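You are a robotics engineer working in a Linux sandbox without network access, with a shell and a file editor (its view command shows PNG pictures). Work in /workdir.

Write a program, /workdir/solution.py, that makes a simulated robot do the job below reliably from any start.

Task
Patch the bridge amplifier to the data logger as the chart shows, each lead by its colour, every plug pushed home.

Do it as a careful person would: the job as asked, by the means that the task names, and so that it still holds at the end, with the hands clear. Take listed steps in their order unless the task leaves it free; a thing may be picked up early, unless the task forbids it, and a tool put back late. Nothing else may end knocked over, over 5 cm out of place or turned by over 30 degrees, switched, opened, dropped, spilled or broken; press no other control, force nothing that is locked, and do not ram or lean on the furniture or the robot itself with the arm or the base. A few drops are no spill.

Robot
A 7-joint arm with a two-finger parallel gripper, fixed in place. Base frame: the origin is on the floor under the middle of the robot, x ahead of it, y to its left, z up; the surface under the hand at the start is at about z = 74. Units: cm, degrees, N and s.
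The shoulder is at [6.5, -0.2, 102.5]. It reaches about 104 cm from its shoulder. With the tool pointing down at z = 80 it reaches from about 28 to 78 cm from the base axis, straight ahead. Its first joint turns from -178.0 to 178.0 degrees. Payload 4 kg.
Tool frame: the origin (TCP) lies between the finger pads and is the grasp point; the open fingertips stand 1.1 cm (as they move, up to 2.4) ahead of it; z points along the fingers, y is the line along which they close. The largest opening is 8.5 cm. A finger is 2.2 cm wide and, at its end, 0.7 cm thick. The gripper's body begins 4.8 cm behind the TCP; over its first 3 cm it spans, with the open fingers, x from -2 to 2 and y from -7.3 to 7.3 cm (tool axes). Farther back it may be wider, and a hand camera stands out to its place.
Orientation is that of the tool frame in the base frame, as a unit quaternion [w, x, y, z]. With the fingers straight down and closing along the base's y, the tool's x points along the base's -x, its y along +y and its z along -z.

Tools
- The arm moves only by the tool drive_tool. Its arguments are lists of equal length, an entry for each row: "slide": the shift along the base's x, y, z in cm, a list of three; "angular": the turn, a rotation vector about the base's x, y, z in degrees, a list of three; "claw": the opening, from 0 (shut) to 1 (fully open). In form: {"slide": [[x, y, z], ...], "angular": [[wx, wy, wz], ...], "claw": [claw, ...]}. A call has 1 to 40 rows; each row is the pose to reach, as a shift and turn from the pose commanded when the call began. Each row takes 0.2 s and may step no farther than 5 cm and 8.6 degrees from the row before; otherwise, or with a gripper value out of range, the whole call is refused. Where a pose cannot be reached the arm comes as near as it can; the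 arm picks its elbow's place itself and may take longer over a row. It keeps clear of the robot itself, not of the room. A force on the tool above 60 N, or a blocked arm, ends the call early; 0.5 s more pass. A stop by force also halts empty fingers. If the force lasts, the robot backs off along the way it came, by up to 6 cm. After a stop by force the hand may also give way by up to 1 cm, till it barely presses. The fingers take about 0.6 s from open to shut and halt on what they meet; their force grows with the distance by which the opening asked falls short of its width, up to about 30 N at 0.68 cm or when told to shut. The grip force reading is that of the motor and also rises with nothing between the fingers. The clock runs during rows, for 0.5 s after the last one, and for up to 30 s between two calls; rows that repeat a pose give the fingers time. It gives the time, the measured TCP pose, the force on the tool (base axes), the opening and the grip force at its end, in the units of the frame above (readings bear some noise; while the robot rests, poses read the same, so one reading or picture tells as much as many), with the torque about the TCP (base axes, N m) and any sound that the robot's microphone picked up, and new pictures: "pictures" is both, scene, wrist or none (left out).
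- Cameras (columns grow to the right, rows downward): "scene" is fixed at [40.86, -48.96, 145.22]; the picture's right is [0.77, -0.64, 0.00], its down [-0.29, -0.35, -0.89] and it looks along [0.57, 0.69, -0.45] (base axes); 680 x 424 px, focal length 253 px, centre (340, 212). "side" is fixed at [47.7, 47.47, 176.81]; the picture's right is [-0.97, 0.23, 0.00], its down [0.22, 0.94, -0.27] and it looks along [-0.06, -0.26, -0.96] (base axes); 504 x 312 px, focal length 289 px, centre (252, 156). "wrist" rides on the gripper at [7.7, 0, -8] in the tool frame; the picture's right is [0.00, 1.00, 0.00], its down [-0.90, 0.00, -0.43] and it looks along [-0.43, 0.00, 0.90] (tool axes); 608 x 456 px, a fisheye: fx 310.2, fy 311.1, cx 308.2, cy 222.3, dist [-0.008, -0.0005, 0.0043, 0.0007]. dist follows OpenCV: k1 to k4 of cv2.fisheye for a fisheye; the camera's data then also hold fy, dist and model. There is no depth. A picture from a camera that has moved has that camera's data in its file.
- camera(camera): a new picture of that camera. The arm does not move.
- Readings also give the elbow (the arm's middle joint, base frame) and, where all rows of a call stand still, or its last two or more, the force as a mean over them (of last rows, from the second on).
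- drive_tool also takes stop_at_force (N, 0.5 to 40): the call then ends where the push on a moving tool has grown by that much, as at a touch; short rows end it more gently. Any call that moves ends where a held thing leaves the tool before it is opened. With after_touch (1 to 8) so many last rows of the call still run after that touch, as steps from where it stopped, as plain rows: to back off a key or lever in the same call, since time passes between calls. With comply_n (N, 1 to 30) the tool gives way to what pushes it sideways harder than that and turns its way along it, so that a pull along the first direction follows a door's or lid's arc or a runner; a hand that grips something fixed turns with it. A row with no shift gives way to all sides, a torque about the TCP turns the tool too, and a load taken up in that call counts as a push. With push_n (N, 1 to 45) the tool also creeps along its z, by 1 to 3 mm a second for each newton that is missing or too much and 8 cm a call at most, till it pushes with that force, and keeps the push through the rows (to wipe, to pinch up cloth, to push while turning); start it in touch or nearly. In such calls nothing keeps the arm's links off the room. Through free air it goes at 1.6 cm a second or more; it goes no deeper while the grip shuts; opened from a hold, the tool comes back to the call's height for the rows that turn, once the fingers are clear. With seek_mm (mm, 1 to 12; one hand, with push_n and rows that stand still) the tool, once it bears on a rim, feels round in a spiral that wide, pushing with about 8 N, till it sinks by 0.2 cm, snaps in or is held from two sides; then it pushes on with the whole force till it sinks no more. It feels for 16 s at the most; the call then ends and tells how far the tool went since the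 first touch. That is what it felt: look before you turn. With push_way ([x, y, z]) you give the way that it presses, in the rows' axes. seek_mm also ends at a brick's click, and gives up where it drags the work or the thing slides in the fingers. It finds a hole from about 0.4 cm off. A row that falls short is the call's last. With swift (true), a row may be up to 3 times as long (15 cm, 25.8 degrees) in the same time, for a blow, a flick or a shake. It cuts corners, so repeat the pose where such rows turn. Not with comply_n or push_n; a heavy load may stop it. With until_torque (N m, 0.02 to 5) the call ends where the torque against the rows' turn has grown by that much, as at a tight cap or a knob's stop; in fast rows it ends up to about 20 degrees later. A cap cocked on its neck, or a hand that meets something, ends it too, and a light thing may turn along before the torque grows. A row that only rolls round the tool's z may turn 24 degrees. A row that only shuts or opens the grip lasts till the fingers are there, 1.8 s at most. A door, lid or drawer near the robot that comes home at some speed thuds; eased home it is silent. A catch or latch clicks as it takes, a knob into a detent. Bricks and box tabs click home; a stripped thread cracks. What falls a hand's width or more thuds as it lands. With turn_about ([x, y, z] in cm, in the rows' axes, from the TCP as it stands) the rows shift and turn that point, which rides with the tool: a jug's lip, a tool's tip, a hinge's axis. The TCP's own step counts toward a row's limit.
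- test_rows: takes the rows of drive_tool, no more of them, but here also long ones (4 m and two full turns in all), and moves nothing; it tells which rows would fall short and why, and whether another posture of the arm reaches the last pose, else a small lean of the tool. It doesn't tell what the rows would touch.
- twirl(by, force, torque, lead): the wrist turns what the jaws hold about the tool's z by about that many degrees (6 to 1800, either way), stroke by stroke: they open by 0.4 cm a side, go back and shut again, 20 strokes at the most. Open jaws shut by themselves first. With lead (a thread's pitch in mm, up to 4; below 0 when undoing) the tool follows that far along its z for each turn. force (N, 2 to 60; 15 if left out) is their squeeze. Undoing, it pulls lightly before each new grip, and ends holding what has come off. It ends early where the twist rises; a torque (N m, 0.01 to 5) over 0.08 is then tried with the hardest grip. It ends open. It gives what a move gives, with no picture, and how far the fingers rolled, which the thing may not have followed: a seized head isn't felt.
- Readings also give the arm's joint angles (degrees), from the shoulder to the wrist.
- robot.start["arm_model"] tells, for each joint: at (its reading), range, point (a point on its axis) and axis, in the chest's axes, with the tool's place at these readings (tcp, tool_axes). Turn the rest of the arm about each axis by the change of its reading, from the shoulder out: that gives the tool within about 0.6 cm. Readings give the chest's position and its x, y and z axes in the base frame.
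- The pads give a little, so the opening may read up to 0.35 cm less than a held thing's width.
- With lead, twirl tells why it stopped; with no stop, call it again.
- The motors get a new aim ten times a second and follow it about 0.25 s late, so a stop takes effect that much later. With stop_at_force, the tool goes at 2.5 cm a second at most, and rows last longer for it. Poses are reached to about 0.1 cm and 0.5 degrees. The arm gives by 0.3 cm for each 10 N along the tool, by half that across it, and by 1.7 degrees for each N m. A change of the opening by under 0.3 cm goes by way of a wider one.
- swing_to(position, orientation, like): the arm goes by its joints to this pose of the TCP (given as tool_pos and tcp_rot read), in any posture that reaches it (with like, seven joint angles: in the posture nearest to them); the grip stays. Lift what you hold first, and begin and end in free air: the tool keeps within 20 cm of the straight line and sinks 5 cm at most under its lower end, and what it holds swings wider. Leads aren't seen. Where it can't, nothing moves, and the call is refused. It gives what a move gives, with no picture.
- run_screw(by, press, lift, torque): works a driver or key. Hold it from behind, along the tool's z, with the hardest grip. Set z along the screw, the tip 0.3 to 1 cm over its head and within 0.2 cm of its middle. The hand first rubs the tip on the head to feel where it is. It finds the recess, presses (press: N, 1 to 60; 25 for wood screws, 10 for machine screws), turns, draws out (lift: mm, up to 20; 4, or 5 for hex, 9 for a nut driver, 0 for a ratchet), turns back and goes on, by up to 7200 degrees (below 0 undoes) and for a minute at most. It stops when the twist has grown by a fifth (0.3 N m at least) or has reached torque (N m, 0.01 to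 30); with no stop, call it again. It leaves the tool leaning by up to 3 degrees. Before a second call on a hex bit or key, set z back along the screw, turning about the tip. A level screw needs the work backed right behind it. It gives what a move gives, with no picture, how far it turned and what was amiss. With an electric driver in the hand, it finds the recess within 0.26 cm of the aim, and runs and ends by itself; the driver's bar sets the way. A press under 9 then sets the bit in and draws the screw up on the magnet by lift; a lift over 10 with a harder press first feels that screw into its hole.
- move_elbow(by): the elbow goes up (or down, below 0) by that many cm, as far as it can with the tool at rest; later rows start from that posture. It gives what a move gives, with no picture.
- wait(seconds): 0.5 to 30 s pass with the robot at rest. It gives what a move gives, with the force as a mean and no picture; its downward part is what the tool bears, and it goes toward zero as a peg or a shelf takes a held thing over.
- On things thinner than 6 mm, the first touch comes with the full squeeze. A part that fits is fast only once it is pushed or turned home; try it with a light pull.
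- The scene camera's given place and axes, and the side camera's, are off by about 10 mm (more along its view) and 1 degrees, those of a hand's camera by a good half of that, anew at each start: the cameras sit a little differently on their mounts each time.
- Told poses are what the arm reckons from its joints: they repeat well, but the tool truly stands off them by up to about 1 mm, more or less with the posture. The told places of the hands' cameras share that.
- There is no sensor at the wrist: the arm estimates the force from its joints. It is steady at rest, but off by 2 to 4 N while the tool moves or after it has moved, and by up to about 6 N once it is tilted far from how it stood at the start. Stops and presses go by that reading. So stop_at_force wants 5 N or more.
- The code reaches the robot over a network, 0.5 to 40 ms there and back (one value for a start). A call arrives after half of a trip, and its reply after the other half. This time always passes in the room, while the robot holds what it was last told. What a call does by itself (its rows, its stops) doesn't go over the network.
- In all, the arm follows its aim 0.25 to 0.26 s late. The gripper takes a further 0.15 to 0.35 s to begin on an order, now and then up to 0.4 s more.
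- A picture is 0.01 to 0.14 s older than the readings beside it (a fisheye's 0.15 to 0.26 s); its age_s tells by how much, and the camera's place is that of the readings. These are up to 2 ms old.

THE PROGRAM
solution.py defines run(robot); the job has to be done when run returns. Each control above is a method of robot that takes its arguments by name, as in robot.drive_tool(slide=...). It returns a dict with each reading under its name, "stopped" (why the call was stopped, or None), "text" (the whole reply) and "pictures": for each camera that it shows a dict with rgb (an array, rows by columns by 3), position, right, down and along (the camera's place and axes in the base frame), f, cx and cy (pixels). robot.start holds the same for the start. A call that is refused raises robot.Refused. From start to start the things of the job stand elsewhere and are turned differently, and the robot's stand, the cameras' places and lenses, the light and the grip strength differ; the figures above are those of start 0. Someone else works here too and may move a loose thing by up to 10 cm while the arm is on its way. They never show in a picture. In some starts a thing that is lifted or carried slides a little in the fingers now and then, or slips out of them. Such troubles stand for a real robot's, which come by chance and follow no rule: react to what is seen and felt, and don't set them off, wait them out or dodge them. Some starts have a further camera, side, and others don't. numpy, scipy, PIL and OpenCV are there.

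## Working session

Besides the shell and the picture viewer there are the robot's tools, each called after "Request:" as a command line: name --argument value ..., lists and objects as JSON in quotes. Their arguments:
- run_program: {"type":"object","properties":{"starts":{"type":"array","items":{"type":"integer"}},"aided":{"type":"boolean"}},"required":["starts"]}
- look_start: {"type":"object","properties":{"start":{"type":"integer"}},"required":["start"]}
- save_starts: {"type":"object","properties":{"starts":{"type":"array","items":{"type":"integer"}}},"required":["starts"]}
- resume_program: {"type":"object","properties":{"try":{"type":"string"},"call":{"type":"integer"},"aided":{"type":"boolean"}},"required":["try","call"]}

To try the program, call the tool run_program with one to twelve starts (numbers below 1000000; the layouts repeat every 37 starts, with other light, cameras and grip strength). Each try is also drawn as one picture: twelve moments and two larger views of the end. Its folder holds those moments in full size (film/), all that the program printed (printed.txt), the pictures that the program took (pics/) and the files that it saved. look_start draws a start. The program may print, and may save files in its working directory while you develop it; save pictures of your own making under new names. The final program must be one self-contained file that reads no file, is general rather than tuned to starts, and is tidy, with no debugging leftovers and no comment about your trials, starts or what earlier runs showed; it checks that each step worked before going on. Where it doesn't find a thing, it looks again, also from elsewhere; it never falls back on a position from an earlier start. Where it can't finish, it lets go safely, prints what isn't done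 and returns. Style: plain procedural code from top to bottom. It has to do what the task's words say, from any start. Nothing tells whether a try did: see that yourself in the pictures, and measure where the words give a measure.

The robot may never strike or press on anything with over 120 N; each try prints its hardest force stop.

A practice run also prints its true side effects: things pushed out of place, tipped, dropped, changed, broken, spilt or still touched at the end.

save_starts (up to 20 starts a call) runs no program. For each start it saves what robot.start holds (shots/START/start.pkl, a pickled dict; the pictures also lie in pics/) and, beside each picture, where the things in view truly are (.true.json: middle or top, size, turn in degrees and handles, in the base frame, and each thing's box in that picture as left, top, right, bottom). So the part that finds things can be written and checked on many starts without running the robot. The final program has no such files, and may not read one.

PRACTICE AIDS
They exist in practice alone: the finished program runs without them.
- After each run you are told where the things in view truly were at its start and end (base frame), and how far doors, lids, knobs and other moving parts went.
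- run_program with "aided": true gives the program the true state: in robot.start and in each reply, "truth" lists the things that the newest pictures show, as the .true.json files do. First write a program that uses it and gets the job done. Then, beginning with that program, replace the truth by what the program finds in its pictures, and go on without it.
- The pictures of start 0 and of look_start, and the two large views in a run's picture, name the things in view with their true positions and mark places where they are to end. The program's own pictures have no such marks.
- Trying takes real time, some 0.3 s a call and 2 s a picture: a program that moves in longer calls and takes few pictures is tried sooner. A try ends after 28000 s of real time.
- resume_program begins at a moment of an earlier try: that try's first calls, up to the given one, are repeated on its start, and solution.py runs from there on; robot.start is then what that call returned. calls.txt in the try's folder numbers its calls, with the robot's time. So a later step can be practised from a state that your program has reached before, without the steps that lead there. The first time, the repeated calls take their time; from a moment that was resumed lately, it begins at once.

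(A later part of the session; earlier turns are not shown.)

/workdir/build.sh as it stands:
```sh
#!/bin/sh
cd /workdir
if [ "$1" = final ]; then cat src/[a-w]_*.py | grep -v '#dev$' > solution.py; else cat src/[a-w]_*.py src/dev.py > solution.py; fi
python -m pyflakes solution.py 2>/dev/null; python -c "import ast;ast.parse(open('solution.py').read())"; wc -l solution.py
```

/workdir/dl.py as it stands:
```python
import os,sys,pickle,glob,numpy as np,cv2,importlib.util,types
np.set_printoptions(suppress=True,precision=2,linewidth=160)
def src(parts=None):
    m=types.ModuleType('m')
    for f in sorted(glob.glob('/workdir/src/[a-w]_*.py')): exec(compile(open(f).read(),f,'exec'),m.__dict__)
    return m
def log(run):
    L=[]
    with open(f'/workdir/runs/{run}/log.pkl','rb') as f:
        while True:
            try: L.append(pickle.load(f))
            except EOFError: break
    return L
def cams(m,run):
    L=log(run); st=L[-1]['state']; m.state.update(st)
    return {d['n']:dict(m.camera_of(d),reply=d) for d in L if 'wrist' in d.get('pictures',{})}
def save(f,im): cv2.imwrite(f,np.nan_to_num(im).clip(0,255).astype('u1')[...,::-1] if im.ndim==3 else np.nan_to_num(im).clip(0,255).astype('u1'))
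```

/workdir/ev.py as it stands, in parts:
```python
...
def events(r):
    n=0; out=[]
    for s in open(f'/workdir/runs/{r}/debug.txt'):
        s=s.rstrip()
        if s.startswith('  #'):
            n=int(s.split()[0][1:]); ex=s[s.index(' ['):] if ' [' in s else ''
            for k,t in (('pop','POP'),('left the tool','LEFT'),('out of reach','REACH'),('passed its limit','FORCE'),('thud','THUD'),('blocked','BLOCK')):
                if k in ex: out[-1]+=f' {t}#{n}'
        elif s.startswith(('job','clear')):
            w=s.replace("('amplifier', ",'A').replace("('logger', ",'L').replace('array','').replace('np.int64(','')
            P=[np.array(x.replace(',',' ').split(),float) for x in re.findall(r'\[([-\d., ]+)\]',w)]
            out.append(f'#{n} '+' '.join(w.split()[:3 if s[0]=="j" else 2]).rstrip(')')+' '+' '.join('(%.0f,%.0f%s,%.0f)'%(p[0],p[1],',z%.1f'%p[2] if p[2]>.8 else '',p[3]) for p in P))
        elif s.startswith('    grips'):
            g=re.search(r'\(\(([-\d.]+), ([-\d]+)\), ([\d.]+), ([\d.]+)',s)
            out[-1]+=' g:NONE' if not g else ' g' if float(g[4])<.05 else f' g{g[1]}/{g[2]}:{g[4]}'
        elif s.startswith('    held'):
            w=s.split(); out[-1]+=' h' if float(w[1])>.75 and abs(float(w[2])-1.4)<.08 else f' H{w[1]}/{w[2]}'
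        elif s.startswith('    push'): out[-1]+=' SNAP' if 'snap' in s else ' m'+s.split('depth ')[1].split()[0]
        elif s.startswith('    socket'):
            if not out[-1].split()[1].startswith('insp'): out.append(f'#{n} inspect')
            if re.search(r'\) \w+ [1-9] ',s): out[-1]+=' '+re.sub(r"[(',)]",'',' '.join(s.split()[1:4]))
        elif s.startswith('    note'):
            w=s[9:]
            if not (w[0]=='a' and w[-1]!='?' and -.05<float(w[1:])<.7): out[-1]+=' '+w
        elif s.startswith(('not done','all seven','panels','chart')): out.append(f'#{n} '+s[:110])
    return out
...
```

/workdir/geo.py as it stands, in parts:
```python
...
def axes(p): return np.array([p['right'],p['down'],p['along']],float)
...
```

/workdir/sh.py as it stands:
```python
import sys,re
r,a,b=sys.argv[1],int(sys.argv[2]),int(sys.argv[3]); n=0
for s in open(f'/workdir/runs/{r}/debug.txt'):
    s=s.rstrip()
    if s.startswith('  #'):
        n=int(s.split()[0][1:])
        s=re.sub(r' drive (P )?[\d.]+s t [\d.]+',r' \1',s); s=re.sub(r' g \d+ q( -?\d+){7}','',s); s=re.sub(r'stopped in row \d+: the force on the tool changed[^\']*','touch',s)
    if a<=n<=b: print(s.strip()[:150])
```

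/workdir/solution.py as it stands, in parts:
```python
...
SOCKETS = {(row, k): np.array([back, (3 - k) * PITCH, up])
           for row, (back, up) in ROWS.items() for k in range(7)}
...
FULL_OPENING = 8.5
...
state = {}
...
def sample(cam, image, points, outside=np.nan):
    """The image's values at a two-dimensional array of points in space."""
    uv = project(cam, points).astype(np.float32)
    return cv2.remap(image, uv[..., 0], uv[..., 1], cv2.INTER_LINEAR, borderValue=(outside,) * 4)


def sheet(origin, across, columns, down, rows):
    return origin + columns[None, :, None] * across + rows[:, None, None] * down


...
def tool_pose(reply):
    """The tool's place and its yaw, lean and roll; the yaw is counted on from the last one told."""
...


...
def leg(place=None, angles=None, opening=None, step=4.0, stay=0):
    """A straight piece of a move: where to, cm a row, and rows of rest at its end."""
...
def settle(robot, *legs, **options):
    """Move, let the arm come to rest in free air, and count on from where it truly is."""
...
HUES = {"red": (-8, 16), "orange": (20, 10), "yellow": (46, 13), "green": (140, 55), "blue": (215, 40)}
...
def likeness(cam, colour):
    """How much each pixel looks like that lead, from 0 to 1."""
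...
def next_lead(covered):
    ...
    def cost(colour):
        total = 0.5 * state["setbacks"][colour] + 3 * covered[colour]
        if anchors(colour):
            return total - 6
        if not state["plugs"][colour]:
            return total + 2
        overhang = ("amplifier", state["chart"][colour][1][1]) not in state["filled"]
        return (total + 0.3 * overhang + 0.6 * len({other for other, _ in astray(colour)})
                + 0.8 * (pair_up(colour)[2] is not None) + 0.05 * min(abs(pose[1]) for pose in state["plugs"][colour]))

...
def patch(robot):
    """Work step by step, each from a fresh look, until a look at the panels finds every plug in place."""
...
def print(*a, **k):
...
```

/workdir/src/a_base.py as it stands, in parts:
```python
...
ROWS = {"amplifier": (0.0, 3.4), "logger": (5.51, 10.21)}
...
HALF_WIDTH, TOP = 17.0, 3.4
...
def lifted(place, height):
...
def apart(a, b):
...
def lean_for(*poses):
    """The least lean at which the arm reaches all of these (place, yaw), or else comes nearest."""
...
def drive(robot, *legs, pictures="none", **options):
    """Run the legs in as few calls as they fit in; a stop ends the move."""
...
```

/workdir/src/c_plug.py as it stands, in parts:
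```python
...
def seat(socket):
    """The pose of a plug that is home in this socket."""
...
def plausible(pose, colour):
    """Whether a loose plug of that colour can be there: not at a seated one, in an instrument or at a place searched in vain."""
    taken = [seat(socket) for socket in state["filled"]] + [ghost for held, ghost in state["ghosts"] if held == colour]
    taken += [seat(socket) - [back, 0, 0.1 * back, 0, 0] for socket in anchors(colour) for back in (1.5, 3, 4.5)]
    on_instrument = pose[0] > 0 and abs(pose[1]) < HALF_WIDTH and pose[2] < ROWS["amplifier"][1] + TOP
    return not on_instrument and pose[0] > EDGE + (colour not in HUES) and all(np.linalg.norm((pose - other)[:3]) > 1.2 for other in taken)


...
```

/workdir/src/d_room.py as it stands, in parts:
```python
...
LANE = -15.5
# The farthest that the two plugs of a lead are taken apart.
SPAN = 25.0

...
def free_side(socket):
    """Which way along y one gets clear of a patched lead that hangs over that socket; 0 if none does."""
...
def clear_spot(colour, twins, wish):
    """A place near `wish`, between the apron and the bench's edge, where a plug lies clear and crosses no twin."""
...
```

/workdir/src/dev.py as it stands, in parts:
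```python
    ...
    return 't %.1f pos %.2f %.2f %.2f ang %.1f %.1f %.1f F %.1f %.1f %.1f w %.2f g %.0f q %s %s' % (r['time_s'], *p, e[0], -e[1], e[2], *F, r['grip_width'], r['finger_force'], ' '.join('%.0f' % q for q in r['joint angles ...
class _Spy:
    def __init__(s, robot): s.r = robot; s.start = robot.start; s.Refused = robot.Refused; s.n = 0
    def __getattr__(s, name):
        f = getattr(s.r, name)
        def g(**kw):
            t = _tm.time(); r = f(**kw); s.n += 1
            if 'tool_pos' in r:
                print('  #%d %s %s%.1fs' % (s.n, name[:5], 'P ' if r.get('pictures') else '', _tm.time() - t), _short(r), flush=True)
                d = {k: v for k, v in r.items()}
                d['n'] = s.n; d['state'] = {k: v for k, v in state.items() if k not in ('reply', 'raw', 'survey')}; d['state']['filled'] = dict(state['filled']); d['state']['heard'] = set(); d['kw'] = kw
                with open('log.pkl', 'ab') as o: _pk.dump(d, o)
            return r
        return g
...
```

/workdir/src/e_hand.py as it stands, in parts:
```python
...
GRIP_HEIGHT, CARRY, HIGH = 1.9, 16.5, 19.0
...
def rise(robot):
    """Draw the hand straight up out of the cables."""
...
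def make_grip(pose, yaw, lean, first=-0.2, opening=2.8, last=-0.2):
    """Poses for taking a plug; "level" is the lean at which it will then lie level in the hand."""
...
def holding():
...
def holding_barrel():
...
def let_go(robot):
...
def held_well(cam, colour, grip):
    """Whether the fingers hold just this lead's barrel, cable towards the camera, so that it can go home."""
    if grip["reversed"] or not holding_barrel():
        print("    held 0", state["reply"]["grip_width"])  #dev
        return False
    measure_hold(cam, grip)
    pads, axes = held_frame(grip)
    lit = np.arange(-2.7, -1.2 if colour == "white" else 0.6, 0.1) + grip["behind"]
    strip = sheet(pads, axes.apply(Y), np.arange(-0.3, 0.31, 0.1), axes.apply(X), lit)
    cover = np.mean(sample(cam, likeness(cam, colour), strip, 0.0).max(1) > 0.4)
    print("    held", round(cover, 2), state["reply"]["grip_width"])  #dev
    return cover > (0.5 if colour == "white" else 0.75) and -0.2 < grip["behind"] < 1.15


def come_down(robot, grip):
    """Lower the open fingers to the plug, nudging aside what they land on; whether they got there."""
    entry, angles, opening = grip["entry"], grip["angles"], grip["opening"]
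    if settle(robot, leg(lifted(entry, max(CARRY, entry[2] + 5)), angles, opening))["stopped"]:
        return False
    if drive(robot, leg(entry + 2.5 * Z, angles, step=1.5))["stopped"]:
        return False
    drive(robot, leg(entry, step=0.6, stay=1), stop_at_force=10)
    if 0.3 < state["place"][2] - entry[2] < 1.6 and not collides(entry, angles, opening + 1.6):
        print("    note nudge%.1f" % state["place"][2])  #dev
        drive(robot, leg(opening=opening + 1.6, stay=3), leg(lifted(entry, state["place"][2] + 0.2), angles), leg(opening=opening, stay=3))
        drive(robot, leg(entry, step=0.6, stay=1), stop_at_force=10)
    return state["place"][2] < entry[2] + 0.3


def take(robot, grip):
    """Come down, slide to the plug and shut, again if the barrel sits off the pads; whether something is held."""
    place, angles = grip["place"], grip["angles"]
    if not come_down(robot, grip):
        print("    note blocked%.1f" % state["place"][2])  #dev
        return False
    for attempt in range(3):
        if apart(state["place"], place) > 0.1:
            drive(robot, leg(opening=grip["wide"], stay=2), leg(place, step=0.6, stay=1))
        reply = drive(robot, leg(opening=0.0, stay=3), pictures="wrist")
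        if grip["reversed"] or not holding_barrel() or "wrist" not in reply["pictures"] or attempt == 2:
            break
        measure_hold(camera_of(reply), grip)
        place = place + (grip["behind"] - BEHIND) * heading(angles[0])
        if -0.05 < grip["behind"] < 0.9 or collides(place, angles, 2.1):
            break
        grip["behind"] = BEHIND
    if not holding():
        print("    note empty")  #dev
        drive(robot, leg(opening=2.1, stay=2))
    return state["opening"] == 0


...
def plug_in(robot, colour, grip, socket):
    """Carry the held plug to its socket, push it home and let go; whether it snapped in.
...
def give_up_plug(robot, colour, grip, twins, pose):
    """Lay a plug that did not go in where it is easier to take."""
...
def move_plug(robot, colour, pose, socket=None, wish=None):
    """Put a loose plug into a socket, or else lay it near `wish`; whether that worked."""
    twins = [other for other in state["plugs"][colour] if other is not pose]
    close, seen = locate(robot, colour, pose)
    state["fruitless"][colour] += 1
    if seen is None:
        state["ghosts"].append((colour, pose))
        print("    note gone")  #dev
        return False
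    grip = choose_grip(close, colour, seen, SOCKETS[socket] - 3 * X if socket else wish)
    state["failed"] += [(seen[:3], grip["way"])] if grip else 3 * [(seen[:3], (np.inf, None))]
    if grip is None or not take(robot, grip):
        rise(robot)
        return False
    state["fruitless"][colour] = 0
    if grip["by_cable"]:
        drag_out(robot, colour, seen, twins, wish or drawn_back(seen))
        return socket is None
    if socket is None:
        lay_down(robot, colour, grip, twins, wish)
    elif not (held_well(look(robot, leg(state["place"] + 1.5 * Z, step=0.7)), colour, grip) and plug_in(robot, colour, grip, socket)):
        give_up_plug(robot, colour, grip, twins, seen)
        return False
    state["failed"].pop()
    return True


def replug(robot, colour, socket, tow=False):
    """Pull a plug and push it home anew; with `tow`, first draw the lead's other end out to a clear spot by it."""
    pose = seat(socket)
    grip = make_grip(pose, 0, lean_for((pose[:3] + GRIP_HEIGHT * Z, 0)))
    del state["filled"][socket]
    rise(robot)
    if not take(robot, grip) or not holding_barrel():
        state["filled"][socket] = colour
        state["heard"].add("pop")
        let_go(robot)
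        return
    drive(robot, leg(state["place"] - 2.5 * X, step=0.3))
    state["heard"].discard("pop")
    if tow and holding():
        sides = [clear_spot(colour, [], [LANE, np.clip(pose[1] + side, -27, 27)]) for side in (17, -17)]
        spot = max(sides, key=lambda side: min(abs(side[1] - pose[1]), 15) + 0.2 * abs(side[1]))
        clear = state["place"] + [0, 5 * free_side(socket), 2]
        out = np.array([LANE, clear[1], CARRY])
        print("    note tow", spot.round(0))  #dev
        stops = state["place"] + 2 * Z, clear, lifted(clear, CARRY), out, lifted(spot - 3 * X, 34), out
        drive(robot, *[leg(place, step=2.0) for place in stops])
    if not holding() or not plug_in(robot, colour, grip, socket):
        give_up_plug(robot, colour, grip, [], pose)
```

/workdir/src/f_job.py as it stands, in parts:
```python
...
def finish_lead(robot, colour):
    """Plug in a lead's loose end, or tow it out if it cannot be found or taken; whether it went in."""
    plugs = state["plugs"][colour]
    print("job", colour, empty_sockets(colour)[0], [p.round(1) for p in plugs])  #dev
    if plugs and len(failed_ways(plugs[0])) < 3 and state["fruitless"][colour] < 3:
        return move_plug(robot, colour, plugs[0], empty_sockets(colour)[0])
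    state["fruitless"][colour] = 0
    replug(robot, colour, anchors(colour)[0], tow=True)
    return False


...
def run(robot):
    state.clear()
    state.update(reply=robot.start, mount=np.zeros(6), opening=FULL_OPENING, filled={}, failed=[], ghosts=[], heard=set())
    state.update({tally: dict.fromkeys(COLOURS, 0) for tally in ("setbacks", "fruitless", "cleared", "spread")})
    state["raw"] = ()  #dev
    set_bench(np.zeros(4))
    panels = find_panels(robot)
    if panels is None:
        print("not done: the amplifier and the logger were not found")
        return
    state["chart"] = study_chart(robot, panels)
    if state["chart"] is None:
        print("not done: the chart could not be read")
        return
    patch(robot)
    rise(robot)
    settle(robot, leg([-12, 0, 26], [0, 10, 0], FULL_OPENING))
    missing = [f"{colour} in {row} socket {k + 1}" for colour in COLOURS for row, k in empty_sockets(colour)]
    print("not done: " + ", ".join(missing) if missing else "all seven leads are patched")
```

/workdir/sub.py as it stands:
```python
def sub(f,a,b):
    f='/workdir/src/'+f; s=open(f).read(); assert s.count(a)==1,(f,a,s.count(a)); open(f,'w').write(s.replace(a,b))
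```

```bash
cd /workdir; python - <<'E'
from sub import sub
sub('e_hand.py','''    lit = np.arange(-2.7, -1.2 if colour == "white" else 0.6, 0.1) + grip["behind"]
    strip = sheet(pads, axes.apply(Y), np.arange(-0.3, 0.31, 0.1), axes.apply(X), lit)
    cover = np.mean(sample(cam, likeness(cam, colour), strip, 0.0).max(1) > 0.4)
    print("    held", round(cover, 2), state["reply"]["grip_width"])  #dev
    return cover > (0.5 if colour == "white" else 0.75) and -0.2 < grip["behind"] < 1.15
''','''    lit = np.arange(-2.7, 0.6 if colour in HUES else -1.2, 0.1) + grip["behind"]
    strip = sheet(pads, axes.apply(Y), np.arange(-0.3, 0.31, 0.1), axes.apply(X), lit)
    cover = np.mean(sample(cam, likeness(cam, colour), strip, 0.0).max(1) > 0.4)
    foreign = max(sample(cam, likeness(cam, other), strip, 0.0).mean() for other in HUES if other != colour)
    print("    held", round(cover, 2), state["reply"]["grip_width"], round(foreign, 2))  #dev
    return cover > (0.5 if colour == "white" else 0.75) and foreign < 0.38 and -0.2 < grip["behind"] < 1.15
''')
E
cat > resume.sh <<'E'
#!/bin/bash
# resume.sh RUN CALL: dev build that goes on from that call's state
./build.sh
python - $1 $2 <<'P'
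from dl import *
import base64
st={d['n']:d for d in log(sys.argv[1])}[int(sys.argv[2])]['state']
st.setdefault('fruitless',dict.fromkeys(st['setbacks'],0)); st['ghosts']=[]
open('solution.py','a').write(f'''

def _run(robot):
    import base64
    state.update(_pk.loads(base64.b64decode({base64.b64encode(pickle.dumps(st))!r})), reply=robot.start, raw=())
    state["place"], state["angles"] = tool_pose(robot.start)
    {os.environ.get("HOOK","pass")}
    patch(robot); rise(robot); settle(robot, leg([-12, 0, 26], [0, 10, 0], FULL_OPENING))
    print("not done:", [s for s in SOCKETS if s not in state["filled"]])
''')
P
E
chmod +x resume.sh; sed -n 265,273p runs/014_start33/calls.txt | cut -c1-150; python sh.py 014_start33 268 272 | cut -c1-120; HOOK='state["fruitless"]["black"]=3' ./resume.sh 014_start33 270
```

```text
265 789.5 s drive_tool
266 793.8 s drive_tool
267 795.2 s drive_tool
268 797.6 s drive_tool
269 799.5 s drive_tool
270 801.4 s drive_tool
271 803.1 s drive_tool
272 805.3 s drive_tool
273 807.4 s drive_tool
#268  pos -1.97 -13.84 5.28 ang 0.3 -0.4 0.0 F -1.6 -0.1 -0.4 w 1.39 ['heard: snap', 'touch']
push 0 0.05 depth 0.98 snap
#269  pos -1.97 -13.83 5.31 ang 0.3 0.0 0.4 F -0.8 0.4 -0.8 w 2.11
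#270  pos -1.94 -13.79 19.13 ang 0.3 0.1 0.5 F 1.1 -0.1 -1.1 w 2.16
#271 P  pos -10.24 -13.93 26.03 ang 0.1 0.3 0.2 F 1.8 2.0 1.2 w 2.83
#272 P  pos -19.33 -0.06 25.98 ang -0.4 -0.0 -0.1 F 2.3 -1.0 1.3 w 2.83
1300 solution.py
```

Request:
resume_program --try "014_start33" --call 270

```text
start 33: the program ran to its end; ended at 1042 s after 91 calls; force stops 0; side effects: none; picture: runs/015_start33/film.png
truly, at the start (base frame, cm): red lead middle [32.1, 46.7, 74.3]; red plug middle [33.5, 56.8, 74.7], turned 159.0 degrees; red plug middle [37.8, 55.2, 74.7], turned 159.0 degrees; green lead middle [45.2, 20.5, 74.3]; green plug middle [53.9, 25.9, 74.7], turned 109.0 degrees; green plug middle [55.4, 21.5, 74.7], turned 109.0 degrees; blue lead middle [27.7, 39.0, 74.5]; blue plug middle [27.8, 49.2, 74.7], turned 166.0 degrees; blue plug middle [32.3, 48.1, 74.7], turned 165.0 degrees; yellow lead middle [40.7, 25.8, 74.3]; yellow plug middle [46.6, 34.1, 74.7], turned 131.0 degrees; yellow plug middle [49.7, 30.6, 74.7], turned 131.0 degrees; white lead middle [65.0, -0.3, 74.3]; white plug middle [67.7, 9.5, 74.7], turned 151.0 degrees; white plug middle [71.7, 7.3, 74.7], turned 151.0 degrees; orange lead middle [31.5, 24.1, 74.3]
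truly, at the end (base frame, cm): red lead middle [42.9, 35.8, 80.7]; red plug middle [53.0, 42.5, 84.2], turned 135.0 degrees; red plug middle [45.9, 41.9, 77.4], turned 135.0 degrees; green lead middle [43.2, 41.1, 77.5]; green plug middle [42.6, 45.2, 77.4], turned 135.0 degrees; green plug middle [46.5, 49.1, 84.2], turned 134.0 degrees; blue lead middle [51.2, 31.3, 79.0]; blue plug middle [59.5, 36.0, 84.2], turned 135.0 degrees; blue plug middle [49.1, 38.7, 77.4], turned 135.0 degrees; yellow lead middle [43.6, 36.4, 79.2]; yellow plug middle [49.7, 45.8, 84.2], turned 136.0 degrees; yellow plug middle [52.4, 35.4, 77.4], turned 135.0 degrees; white lead middle [54.9, 25.2, 79.2]; white plug middle [66.0, 29.5, 84.2], turned 135.0 degrees; white plug middle [55.6, 32.1, 77.4], turned -46.0 degrees; orange lead middle [50.5, 30.2, 78.3]
not done: []
```

```bash
cd /workdir; sed -i 's/^    n=0; out=\[\]$/    n=0; out=["#0 start"]/' ev.py; python ev.py 015_start33; grep -h "note tow\|held" runs/015_start33/debug.txt
```

```text
== 015_start33
#0 start
#3 job black L5 (-10,-14,z2.1,-168) a-0.05 POP#8 tow [-16. -27.   0.] POP#9 h SNAP
#19 inspect amplifier 4 white logger 6 white
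#22 job black L5 (-21,-32,-101) g h h SNAP
#39 job white S (-6,-30,-60) (-2,-23,z1.1,-104) g
#54 job white A4 (-4,-23,z1.0,-58) (-15,-30,-49) g h h SNAP
#71 job white L6 (-20,-4,99) g-1.6/0:0.43 h h SNAP
#90 inspect
#91 not done: []
    note tow [-16. -27.   0.]
    held 1.0 1.39 0.13
    held 1.0 1.37 0.04
    held 1.0 1.39 0.1
    held 1.0 1.39 0.0
    held 1.0 1.39 0.0
    held 1.0 1.39 0.0
    held 1.0 1.37 0.0
```

View /workdir/runs/015_start33/film.png

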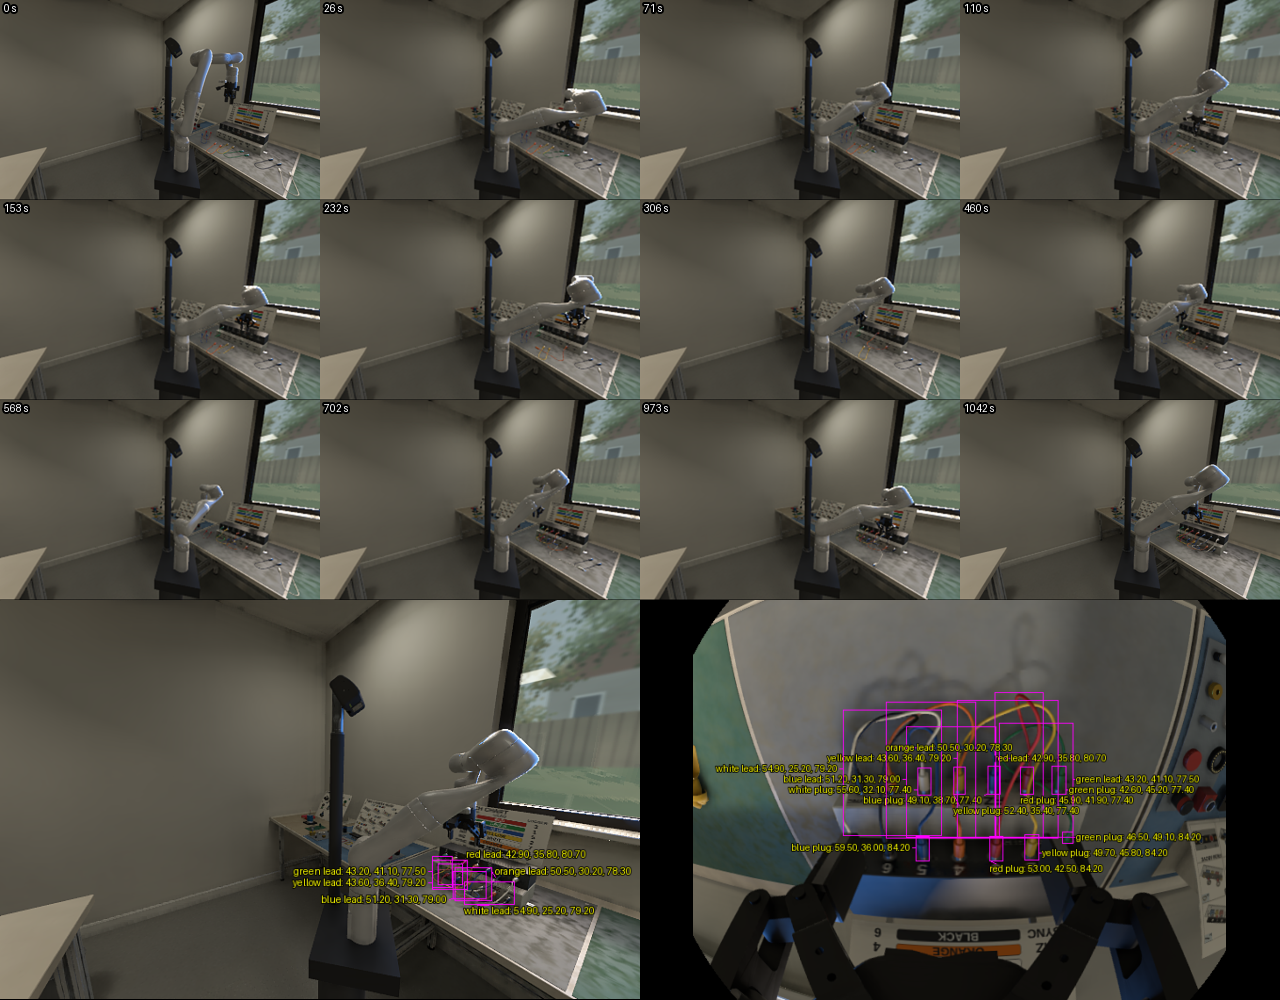

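```bash
cd /workdir; python - <<'E'
from sub import sub
sub('e_hand.py','''def come_down(robot, grip):
    """Lower the open fingers to the plug, nudging aside what they land on; whether they got there."""
    entry, angles, opening = grip["entry"], grip["angles"], grip["opening"]
    if settle(robot, leg(lifted(entry, max(CARRY, entry[2] + 5)), angles, opening))["stopped"]:
        return False
    if drive(robot, leg(entry + 2.5 * Z, angles, step=1.5))["stopped"]:
        return False
''','''def come_down(robot, grip, aside):
    """Lower the open fingers to the plug, at first `aside` of it, nudging away what they land on; whether they got there."""
    entry, angles, opening = grip["entry"], grip["angles"], grip["opening"]
    if settle(robot, leg(lifted(entry + aside * Y, max(CARRY, entry[2] + 5)), angles, opening))["stopped"]:
        return False
    if drive(robot, leg(entry + aside * Y + 2.5 * Z, angles, step=1.5), leg(entry + 2.5 * Z, step=1.0))["stopped"]:
        return False
''')
sub('e_hand.py','''def take(robot, grip):''','''def take(robot, grip, aside=0.0):''')
sub('e_hand.py','''if not come_down(robot, grip):''','''if not come_down(robot, grip, aside):''')
sub('e_hand.py','''    if not take(robot, grip) or not holding_barrel():''','''    if not take(robot, grip, 3.5 * free_side(socket)) or not holding_barrel():''')
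sub('e_hand.py','''state["place"] + [0, 5 * free_side(socket), 2]''','''state["place"] + [0, 3.5 * free_side(socket), 2]''')
E
HOOK='state["fruitless"]["black"]=3' ./resume.sh 014_start33 270
```

```text
1300 solution.py
```

Request:
resume_program --try "014_start33" --call 270

```text
start 33: the program ran to its end; ended at 1072 s after 83 calls; force stops 0; side effects: none; picture: runs/016_start33/film.png
truly, at the start (base frame, cm): red lead middle [32.1, 46.7, 74.3]; red plug middle [33.5, 56.8, 74.7], turned 159.0 degrees; red plug middle [37.8, 55.2, 74.7], turned 159.0 degrees; green lead middle [45.2, 20.5, 74.3]; green plug middle [53.9, 25.9, 74.7], turned 109.0 degrees; green plug middle [55.4, 21.5, 74.7], turned 109.0 degrees; blue lead middle [27.7, 39.0, 74.5]; blue plug middle [27.8, 49.2, 74.7], turned 166.0 degrees; blue plug middle [32.3, 48.1, 74.7], turned 165.0 degrees; yellow lead middle [40.7, 25.8, 74.3]; yellow plug middle [46.6, 34.1, 74.7], turned 131.0 degrees; yellow plug middle [49.7, 30.6, 74.7], turned 131.0 degrees; white lead middle [65.0, -0.3, 74.3]; white plug middle [67.7, 9.5, 74.7], turned 151.0 degrees; white plug middle [71.7, 7.3, 74.7], turned 151.0 degrees; orange lead middle [31.5, 24.1, 74.3]
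truly, at the end (base frame, cm): red lead middle [42.8, 35.9, 80.9]; red plug middle [53.0, 42.5, 84.2], turned 135.0 degrees; red plug middle [45.9, 41.9, 77.4], turned 135.0 degrees; green lead middle [43.2, 41.1, 77.5]; green plug middle [42.6, 45.2, 77.4], turned 135.0 degrees; green plug middle [46.5, 49.1, 84.2], turned 134.0 degrees; blue lead middle [50.2, 30.8, 80.5]; blue plug middle [59.5, 36.0, 84.3], turned 135.0 degrees; blue plug middle [49.1, 38.7, 77.4], turned 135.0 degrees; yellow lead middle [43.6, 36.3, 79.4]; yellow plug middle [49.7, 45.8, 84.2], turned 136.0 degrees; yellow plug middle [52.4, 35.4, 77.4], turned 135.0 degrees; white lead middle [56.7, 23.7, 78.9]; white plug middle [55.6, 32.1, 77.4], turned 135.0 degrees; white plug middle [66.0, 29.5, 84.2], turned 135.0 degrees; orange lead middle [50.4, 29.9, 78.4]
not done: []
```

```bash
cd /workdir; python ev.py 016_start33; ./resume.sh 014_start33 270
```

```text
== 016_start33
#0 start
#3 job black L5 (-2,-11,42) POP#8 tow [-16. -27.   0.] a-0.05 h SNAP search1
#24 job black L5 (6,3,z7.5,-83) gone search1
#33 job black L5 (-1,8,z0.9,-120) gone search0
#48 job black L5  POP#53 tow [-16. -27.   0.] h SNAP
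#63 job black L5 (-21,-32,-97) g-0.8/0:0.23 a0.70 h h SNAP
#82 inspect
#83 not done: []
1300 solution.py
```

Request:
resume_program --try "014_start33" --call 270

```text
start 33: the program ran to its end; ended at 5625 s after 1348 calls; force stops 0; side effects: none; picture: runs/017_start33/film.png
truly, at the start (base frame, cm): red lead middle [32.1, 46.7, 74.3]; red plug middle [33.5, 56.8, 74.7], turned 159.0 degrees; red plug middle [37.8, 55.2, 74.7], turned 159.0 degrees; green lead middle [45.2, 20.5, 74.3]; green plug middle [53.9, 25.9, 74.7], turned 109.0 degrees; green plug middle [55.4, 21.5, 74.7], turned 109.0 degrees; blue lead middle [27.7, 39.0, 74.5]; blue plug middle [27.8, 49.2, 74.7], turned 166.0 degrees; blue plug middle [32.3, 48.1, 74.7], turned 165.0 degrees; yellow lead middle [40.7, 25.8, 74.3]; yellow plug middle [46.6, 34.1, 74.7], turned 131.0 degrees; yellow plug middle [49.7, 30.6, 74.7], turned 131.0 degrees; white lead middle [65.0, -0.3, 74.3]; white plug middle [67.7, 9.5, 74.7], turned 151.0 degrees; white plug middle [71.7, 7.3, 74.7], turned 151.0 degrees; orange lead middle [31.5, 24.1, 74.3]
truly, at the end (base frame, cm): red lead middle [42.8, 35.9, 80.9]; red plug middle [53.0, 42.5, 84.2], turned 135.0 degrees; red plug middle [45.9, 41.9, 77.4], turned 135.0 degrees; green lead middle [43.2, 41.1, 77.5]; green plug middle [42.6, 45.2, 77.4], turned 135.0 degrees; green plug middle [46.5, 49.1, 84.2], turned 134.0 degrees; blue lead middle [50.2, 30.8, 80.5]; blue plug middle [59.5, 36.0, 84.3], turned 135.0 degrees; blue plug middle [49.1, 38.7, 77.4], turned 135.0 degrees; yellow lead middle [43.6, 36.3, 79.4]; yellow plug middle [49.7, 45.8, 84.2], turned 136.0 degrees; yellow plug middle [52.4,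 35.4, 77.4], turned 135.0 degrees; white lead middle [57.2, 24.8, 77.9]; white plug middle [55.6, 32.1, 77.4], turned 135.0 degrees; white plug middle [66.0, 29.5, 84.2], turned 135.0 degrees; orange lead middle [50.5, 29.9, 78.2]
not done: [('logger', 5)]
```

```bash
cd /workdir; python ev.py 017_start33
```

```text
== 017_start33
#0 start
#3 job black L5 (-2,-11,42) gone
#9 job black L5 (-6,-15,-136) gone
#15 job black L5 (-10,-14,z2.0,-167) gone
#21 job black L5 (-7,-14,z1.5,-3) POP#26 tow [-16. -27.   0.] h SNAP search1
#39 job black L5 (-1,7,z1.6,-116) gone search1
#48 job black L5 (-1,12,z6.4,-108) gone search1
#60 job black L5 (6,3,z7.5,-81) gone search0
#75 job black L5  POP#80 tow [-16. -27.   0.] h SNAP search1
#96 job black L5 (6,3,z7.5,-82) gone search1
#111 job black L5 (6,-15,z7.2,-77) g:NONE search0
#126 job black L5  POP#131 tow [-16. -27.   0.] h SNAP search0
#150 job black L5  POP#155 tow [-16. -27.   0.] h SNAP search1
#168 job black L5 (-1,12,z6.4,-106) gone search1
#180 job black L5 (6,3,z7.5,-80) gone search0
#195 job black L5  POP#200 tow [-16. -27.   0.] h SNAP search1
#216 job black L5 (6,3,z7.5,-80) gone search0
#231 job black L5  POP#236 tow [-16. -27.   0.] h SNAP search1
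#252 job black L5 (6,3,z7.5,-84) gone
#258 job black L5 (-28,-16,-166) gone search0
#273 job black L5  POP#278 tow [-16. -27.   0.] h SNAP search1
#294 job black L5 (-1,-14,z2.4,-2) gone search1
#306 job black L5 (6,3,z7.5,-81) gone search0
#321 job black L5  POP#326 tow [-16. -27.   0.] h SNAP search1
#342 job black L5 (6,3,z7.5,-81) gone search0
#357 job black L5  POP#362 tow [-16. -27.   0.] h SNAP search1
#378 job black L5 (6,3,z7.5,-82) gone search0
#393 job black L5  a-0.05 POP#398 tow [-16. -27.   0.] h SNAP search1
#411 job black L5 (-1,7,z1.2,-120) gone search1
#423 job black L5 (6,3,z7.5,-80) gone
#429 job black L5 (-28,-16,-166) gone search1
#444 job black L5 (-1,-15,z1.7,139) POP#449 tow [-16. -27.   0.] h SNAP search1
#468 job black L5 (-1,-15,z1.6,139) gone search1
#483 job black L5 (-1,-16,139) gone search1
#492 job black L5 (-1,12,z6.4,-107) gone search0
#507 job black L5  POP#512 tow [-16. -27.   0.] h SNAP search1
#525 job black L5 (-1,8,z1.1,-119) gone search1
#537 job black L5 (6,3,z7.5,-83) gone
#543 job black L5 (-28,-16,-166) gone search0
#558 job black L5  POP#563 tow [-16. -27.   0.] h SNAP search1
#576 job black L5 (-1,12,z6.3,-106) gone search1
#588 job black L5 (6,3,z7.5,-80) gone search0
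#603 job black L5  POP#608 tow [-16. -27.   0.] h SNAP search1
#624 job black L5 (6,3,z7.5,-82) gone search0
#639 job black L5  POP#644 tow [-16. -27.   0.] h SNAP search1
#660 job black L5 (6,3,z7.5,-82) gone search0
#675 job black L5  POP#680 tow [-16. -27.   0.] h SNAP search1
#693 job black L5 (-1,12,z6.3,-106) gone search0
#708 job black L5  POP#713 tow [-16. -27.   0.] h SNAP search1
#729 job black L5 (6,3,z7.5,-82) gone search1
#744 job black L5 (-2,-15,z1.8,138) gone search0
#759 job black L5  POP#764 tow [-16. -27.   0.] h SNAP search1
#777 job black L5 (-1,12,z6.4,-107) gone search1
#789 job black L5 (6,3,z7.5,-82) gone search1
#798 job black L5 (-1,8,z1.0,-121) gone search0
#813 job black L5  POP#818 tow [-16. -27.   0.] h SNAP search1
#831 job black L5 (-1,8,z1.0,-119) gone
#837 job black L5 (-28,-16,-166) gone search1
#846 job black L5 (-1,12,z6.3,-106) gone search1
#858 job black L5 (6,3,z7.5,-81) POP#863 tow [-16. -27.   0.] h SNAP search1
#879 job black L5 (6,3,z7.5,-80) gone search0
#894 job black L5  POP#899 tow [-16. -27.   0.] h SNAP search1
#912 job black L5 (-1,12,z6.2,-107) gone search1
#924 job black L5 (6,3,z7.5,-80) gone
#930 job black L5 (-28,-16,-166) gone search0
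#945 job black L5  POP#950 tow [-16. -27.   0.] h SNAP search1
#966 job black L5 (6,3,z7.5,-79) gone
#972 job black L5 (-28,-16,-166) gone search0
#987 job black L5  POP#992 tow [-16. -27.   0.] h SNAP search1
#1005 job black L5 (-1,12,z6.3,-107) gone search1
#1017 job black L5 (6,3,z7.5,-82) gone search0
#1032 job black L5  POP#1037 tow [-16. -27.   0.] h SNAP search1
#1053 job black L5 (6,3,z7.5,-82) gone search1
#1068 job black L5 (-1,-15,z1.6,137) gone search1
#1077 job black L5 (-1,12,z6.2,-107) gone search1
#1086 job black L5 (-1,8,z1.1,-119) POP#1091 tow [-16. -27.   0.] h SNAP search1
#1104 job black L5 (-1,8,z1.0,-120) gone search1
#1119 job black L5 (6,-16,z7.0,-78) POP#1124 tow [-16. -27.   0.] h SNAP
#1134 job black L5 (-28,-16,-166) gone search1
#1149 job black L5 (6,-15,z7.2,-78) POP#1154 tow [-16. -27.   0.] h SNAP search0
#1173 job black L5  POP#1178 tow [-16. -27.   0.] h SNAP search1
#1191 job black L5 (-1,12,z6.4,-107) gone search1
#1203 job black L5 (6,3,z7.5,-80) gone search0
#1218 job black L5  POP#1223 tow [-16. -27.   0.] a-0.05 h SNAP search1
#1239 job black L5 (6,3,z7.5,-80) gone search0
#1254 job black L5  POP#1259 tow [-16. -27.   0.] h SNAP search1
#1275 job black L5 (6,3,z7.5,-80) gone search0
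#1290 job black L5  POP#1295 tow [-16. -27.   0.] h SNAP search1
#1311 job black L5 (6,3,z7.5,-80) gone search0
#1326 job black L5  POP#1331 tow [-16. -27.   0.] h SNAP search1
#1344 job black L5 (-1,12,z6.4,-106) gone
#1348 not done: [('logger', 5)]
```

```bash
cd /workdir; python sv.py 017_start33 39,96,258; cp v/a.png v/b.png; python sv.py 016_start33 24,63; python - <<'E'
import cv2,numpy as np
a=cv2.imread('/workdir/v/b.png'); b=cv2.imread('/workdir/v/a.png'); b=np.pad(b,((0,0),(0,a.shape[1]-b.shape[1]),(0,0)))
cv2.imwrite('/workdir/v/a.png',np.vstack([a,b]))
E
python sh.py 017_start33 26 36 | cut -c1-130
```

```text
#26  pos -4.21 -13.81 5.37 ang -0.3 0.2 0.3 F 2.3 -0.1 0.6 w 1.39 ['heard: pop']
note tow [-16. -27.   0.]
#27  pos -15.49 -17.23 16.46 ang -0.3 -0.0 -0.0 F 3.2 2.0 0.2 w 1.39
#28  pos -4.19 -16.03 16.39 ang -0.3 -0.1 0.0 F 0.8 1.1 0.5 w 1.39
#29 P  pos -4.12 -13.72 5.31 ang -0.3 -0.0 -0.0 F 2.2 0.0 0.8 w 1.39
note a0.05
held 1.0 1.39 0.12
#30  pos -3.35 -13.76 5.35 ang 0.2 -0.0 0.0 F 1.2 0.3 0.9 w 1.39
#31  pos -1.70 -13.84 5.35 ang 0.4 -0.2 0.2 F -2.1 1.1 0.0 w 1.39 ['heard: snap', 'touch']
push 0 0.05 depth 0.90 snap
#32  pos -1.70 -13.86 5.36 ang 0.4 -0.1 0.1 F -1.1 1.0 0.1 w 2.16
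#33  pos -1.68 -13.78 19.00 ang 0.4 0.1 0.2 F 0.2 -0.1 0.0 w 2.16
#34 P  pos -10.22 -13.96 25.98 ang -0.0 0.3 0.0 F 2.3 0.9 0.4 w 2.83
#35 P  pos -19.35 -0.05 26.03 ang -0.2 -0.0 -0.0 F 0.2 -0.9 -0.7 w 2.83
#36 P  pos -10.24 14.07 25.96 ang -0.2 -0.0 -0.0 F 2.4 -0.0 -0.2 w 2.83
order {'black': (-4.0, 0.0)}
```

View /workdir/v/a.png

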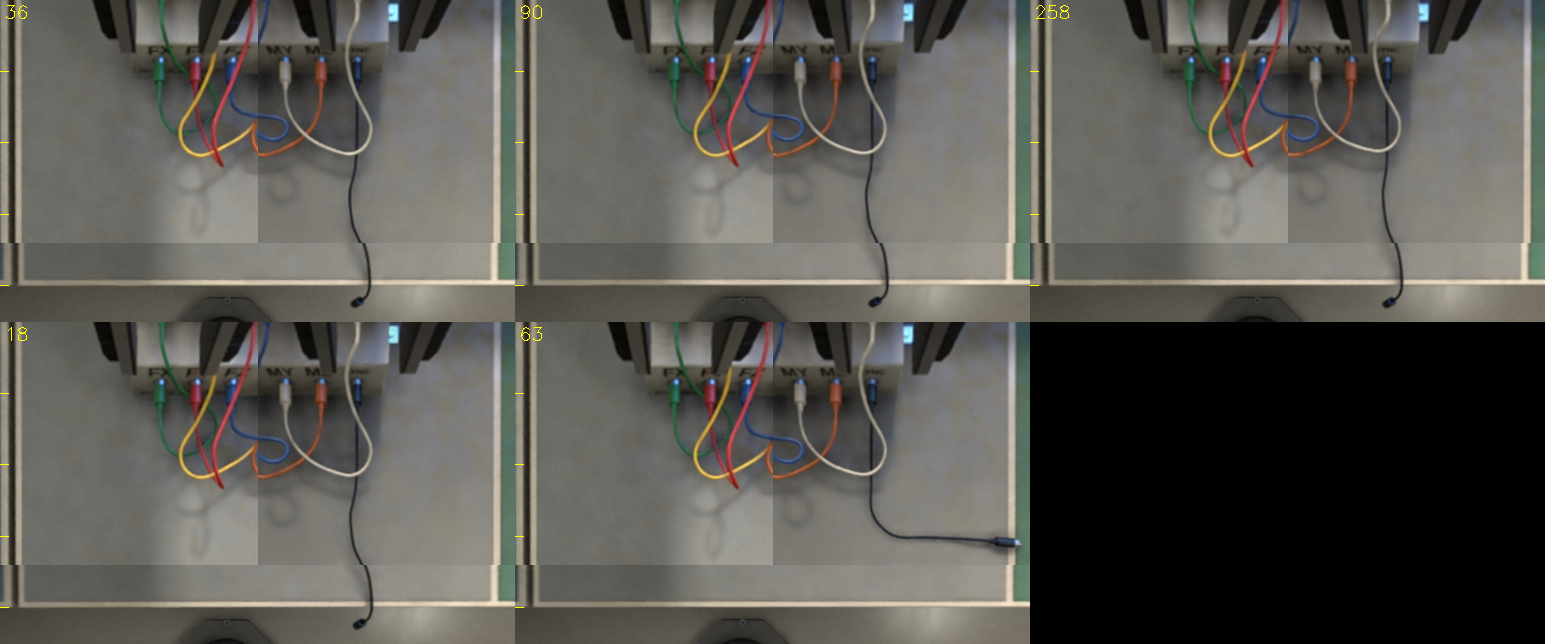

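```bash
cd /workdir; python - <<'E'
from sub import sub
s=open('src/e_hand.py').read()
a=s.index('def replug(')
s=s[:a]+'''def tow(robot, colour, socket):
    """Lift a lead clear by its unplugged end and let its other end down beside the apron, each time somewhere else."""
    state["tows"] += 1
    y, angles = SOCKETS[socket][1], state["angles"]
    sides = [clear_spot(colour, [], [LANE, np.clip(y + side, -24, 24)]) for side in (17, -17)]
    sides.sort(key=lambda side: -min(abs(side[1] - y), 15) - 0.2 * abs(side[1]))
    spot = sides[state["tows"] % 3 == 0 and abs(sides[1][1] - y) > 12] + (6, 9)[state["tows"] % 2 == 0] * X
    clear = state["place"] + [0, 3.5 * free_side(socket), 2]
    print("    note tow", spot.round(0))  #dev
    drive(robot, *[leg(place, step=2.0) for place in (state["place"] + 2 * Z, clear, lifted(clear, CARRY), [LANE, clear[1], CARRY + 4])],
          leg([LANE, clear[1], LEAD + 4], angles + [0, 35, 0], step=2.0), leg(lifted(spot, LEAD + 4), step=1.5, stay=8),
          leg(lifted(spot, LEAD - 4), step=1.0), leg([-8, clear[1], CARRY + 2], angles, step=1.5))


def replug(robot, colour, socket, towing=False):
    """Pull a plug and push it home anew; with `towing`, first draw the lead's other end out to a clear spot by it."""
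    pose = seat(socket)
    grip = make_grip(pose, 0, lean_for((pose[:3] + GRIP_HEIGHT * Z, 0)))
    rise(robot)
    del state["filled"][socket]
    if not take(robot, grip, 3.5 * free_side(socket)) or not holding_barrel():
        state["filled"][socket] = colour
        state["heard"].add("pop")
        let_go(robot)
        return
    drive(robot, leg(state["place"] - 2.5 * X, step=0.3))
    state["heard"].discard("pop")
    if towing and holding():
        tow(robot, colour, socket)
    if not holding() or not plug_in(robot, colour, grip, socket):
        give_up_plug(robot, colour, grip, [], pose)
'''
open('src/e_hand.py','w').write(s)
sub('d_room.py','''# The farthest that the two plugs of a lead are taken apart.
SPAN = 25.0''','''# A lead's length, and the farthest that its two plugs are taken apart.
LEAD, SPAN = 38.0, 25.0''')
sub('f_job.py','tow=True','towing=True')
sub('f_job.py','''ghosts=[], heard=set())''','''ghosts=[], heard=set(), tows=0)''')
sub('c_plug.py','''    on_instrument = pose[0] > 0 and abs(pose[1]) < HALF_WIDTH and pose[2] < ROWS["amplifier"][1] + TOP
    return not on_instrument and''','''    inside = abs(pose[1]) < HALF_WIDTH + 0.5 and any(pose[0] > back - 0.5 and pose[2] < up + TOP for back, up in ROWS.values())
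    return not inside and''')
sub('dev.py','''            t = _tm.time(); r = f(**kw); s.n += 1
''','''            if s.n > _CAP: raise RuntimeError('cap')
            t = _tm.time(); r = f(**kw); s.n += 1
''')
sub('dev.py','class _Spy:','_CAP = 650\nclass _Spy:')
s=open('resume.sh').read().replace("st['ghosts']=[]","st['ghosts']=[]; st.setdefault('tows',0)").replace("def _run(robot):","_CAP = {os.environ.get('CAP',100)}\ndef _run(robot):")
open('resume.sh','w').write(s)
E
grep -n "^33 \|^30[0-4] " runs/017_start33/calls.txt; wc -l runs/017_start33/calls.txt; CAP=40 HOOK='state["fruitless"]["black"]=3' ./resume.sh 014_start33 270
```

```text
33:33 109.9 s drive_tool
300:300 896.1 s drive_tool
301:301 898.5 s drive_tool
302:302 900.0 s drive_tool
303:303 902.0 s drive_tool
304:304 903.7 s drive_tool
1618 runs/017_start33/calls.txt
1310 solution.py
```

Request:
resume_program --try "014_start33" --call 270

```text
start 33: the program crashed; ended at 942 s after 41 calls; force stops 0; side effects: patch black lead a is still touched; patch white lead is still touched; picture: runs/018_start33/film.png
truly, at the start (base frame, cm): red lead middle [32.1, 46.7, 74.3]; red plug middle [33.5, 56.8, 74.7], turned 159.0 degrees; red plug middle [37.8, 55.2, 74.7], turned 159.0 degrees; green lead middle [45.2, 20.5, 74.3]; green plug middle [53.9, 25.9, 74.7], turned 109.0 degrees; green plug middle [55.4, 21.5, 74.7], turned 109.0 degrees; blue lead middle [27.7, 39.0, 74.5]; blue plug middle [27.8, 49.2, 74.7], turned 166.0 degrees; blue plug middle [32.3, 48.1, 74.7], turned 165.0 degrees; yellow lead middle [40.7, 25.8, 74.3]; yellow plug middle [46.6, 34.1, 74.7], turned 131.0 degrees; yellow plug middle [49.7, 30.6, 74.7], turned 131.0 degrees; white lead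 middle [65.0, -0.3, 74.3]; white plug middle [67.7, 9.5, 74.7], turned 151.0 degrees; white plug middle [71.7, 7.3, 74.7], turned 151.0 degrees; orange lead middle [31.5, 24.1, 74.3]
truly, at the end (base frame, cm): red lead middle [42.8, 35.9, 80.9]; red plug middle [53.0, 42.5, 84.2], turned 135.0 degrees; red plug middle [45.9, 41.9, 77.4], turned 135.0 degrees; green lead middle [43.2, 41.1, 77.5]; green plug middle [42.6, 45.2, 77.4], turned 135.0 degrees; green plug middle [46.5, 49.1, 84.2], turned 134.0 degrees; blue lead middle [50.3, 30.8, 80.5]; blue plug middle [59.5, 36.0, 84.3], turned 135.0 degrees; blue plug middle [49.1, 38.7, 77.4], turned 135.0 degrees; yellow lead middle [43.6, 36.4, 79.4]; yellow plug middle [49.7, 45.8, 84.2], turned 136.0 degrees; yellow plug middle [52.4, 35.4, 77.4], turned 135.0 degrees; white lead middle [56.8, 24.8, 78.3]; white plug middle [55.6, 32.1, 77.4], turned 135.0 degrees; white plug middle [66.0, 29.5, 84.2], turned 136.0 degrees; orange lead middle [50.5, 29.9, 78.3]
Traceback (most recent call last):
  File "solution.py", line 1309, in run
    try: _run(_Spy(robot))
         ~~~~^^^^^^^^^^^^^
  File "solution.py", line 1319, in _run
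    patch(robot); rise(robot); settle(robot, leg([-12, 0, 26], [0, 10, 0], FULL_OPENING))
    ~~~~~^^^^^^^
  File "solution.py", line 1251, in patch
    state["setbacks"][colour] += not finish_lead(robot, colour)
                                     ~~~~~~~~~~~^^^^^^^^^^^^^^^
  File "solution.py", line 1233, in finish_lead
    replug(robot, colour, anchors(colour)[0], towing=True)
    ~~~~~~^^^^^^^^^^^^^^^^^^^^^^^^^^^^^^^^^^^^^^^^^^^^^^^^
  File "solution.py", line 1098, in replug
    drive(robot, leg(state["place"] - 2.5 * X, step=0.3))
    ~~~~~^^^^^^^^^^^^^^^^^^^^^^^^^^^^^^^^^^^^^^^^^^^^^^^^
  File "solution.py", line 153, in drive
    reply = robot.drive_tool(
  File "solution.py", line 1298, in g
    if s.n > _CAP: raise RuntimeError('cap')
                   ^^^^^^^^^^^^^^^^^^^^^^^^^
RuntimeError: cap
```

```bash
cd /workdir; python ev.py 018_start33; python sh.py 018_start33 7 14 | cut -c1-130; python sv.py 018_start33 all 0 3
```

```text
== 018_start33
#0 start
#3 job black L5 (-9,-14,z1.8,-168) POP#8 tow [-10.   2.   0.] h SNAP search1
#22 job black L5 (-1,12,z6.3,-106) gone search0
#37 job black L5 
#7 P  pos -1.70 -13.81 5.33 ang 0.1 -0.3 -0.0 F 1.7 -3.0 -1.1 w 1.39
note a0.05
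#8  pos -4.14 -13.74 5.29 ang 0.1 -0.0 0.0 F 0.9 0.2 -1.7 w 1.39 ['heard: pop']
note tow [-10.   2.   0.]
#9  pos -10.02 2.26 42.02 ang 0.1 35.1 0.2 F 1.4 -1.0 -2.9 w 1.39
#10  pos -8.02 -17.19 18.52 ang -0.0 0.1 0.1 F 2.5 1.5 -1.0 w 1.39
#11  pos -4.15 -16.04 16.47 ang -0.0 0.1 0.2 F 1.1 -1.1 0.7 w 1.39
#12 P  pos -4.17 -13.73 5.33 ang -0.0 0.2 0.2 F 2.2 1.9 0.8 w 1.39
note a0.15
held 1.0 1.39 0.11
#13  pos -3.35 -13.79 5.35 ang -0.2 -0.5 -0.0 F 0.0 1.8 0.8 w 1.39
#14  pos -1.68 -13.80 5.35 ang 0.1 -0.9 -0.3 F -0.4 1.1 -1.1 w 1.39 ['heard: snap', 'touch']
push 0 0.05 depth 1.02 snap
```

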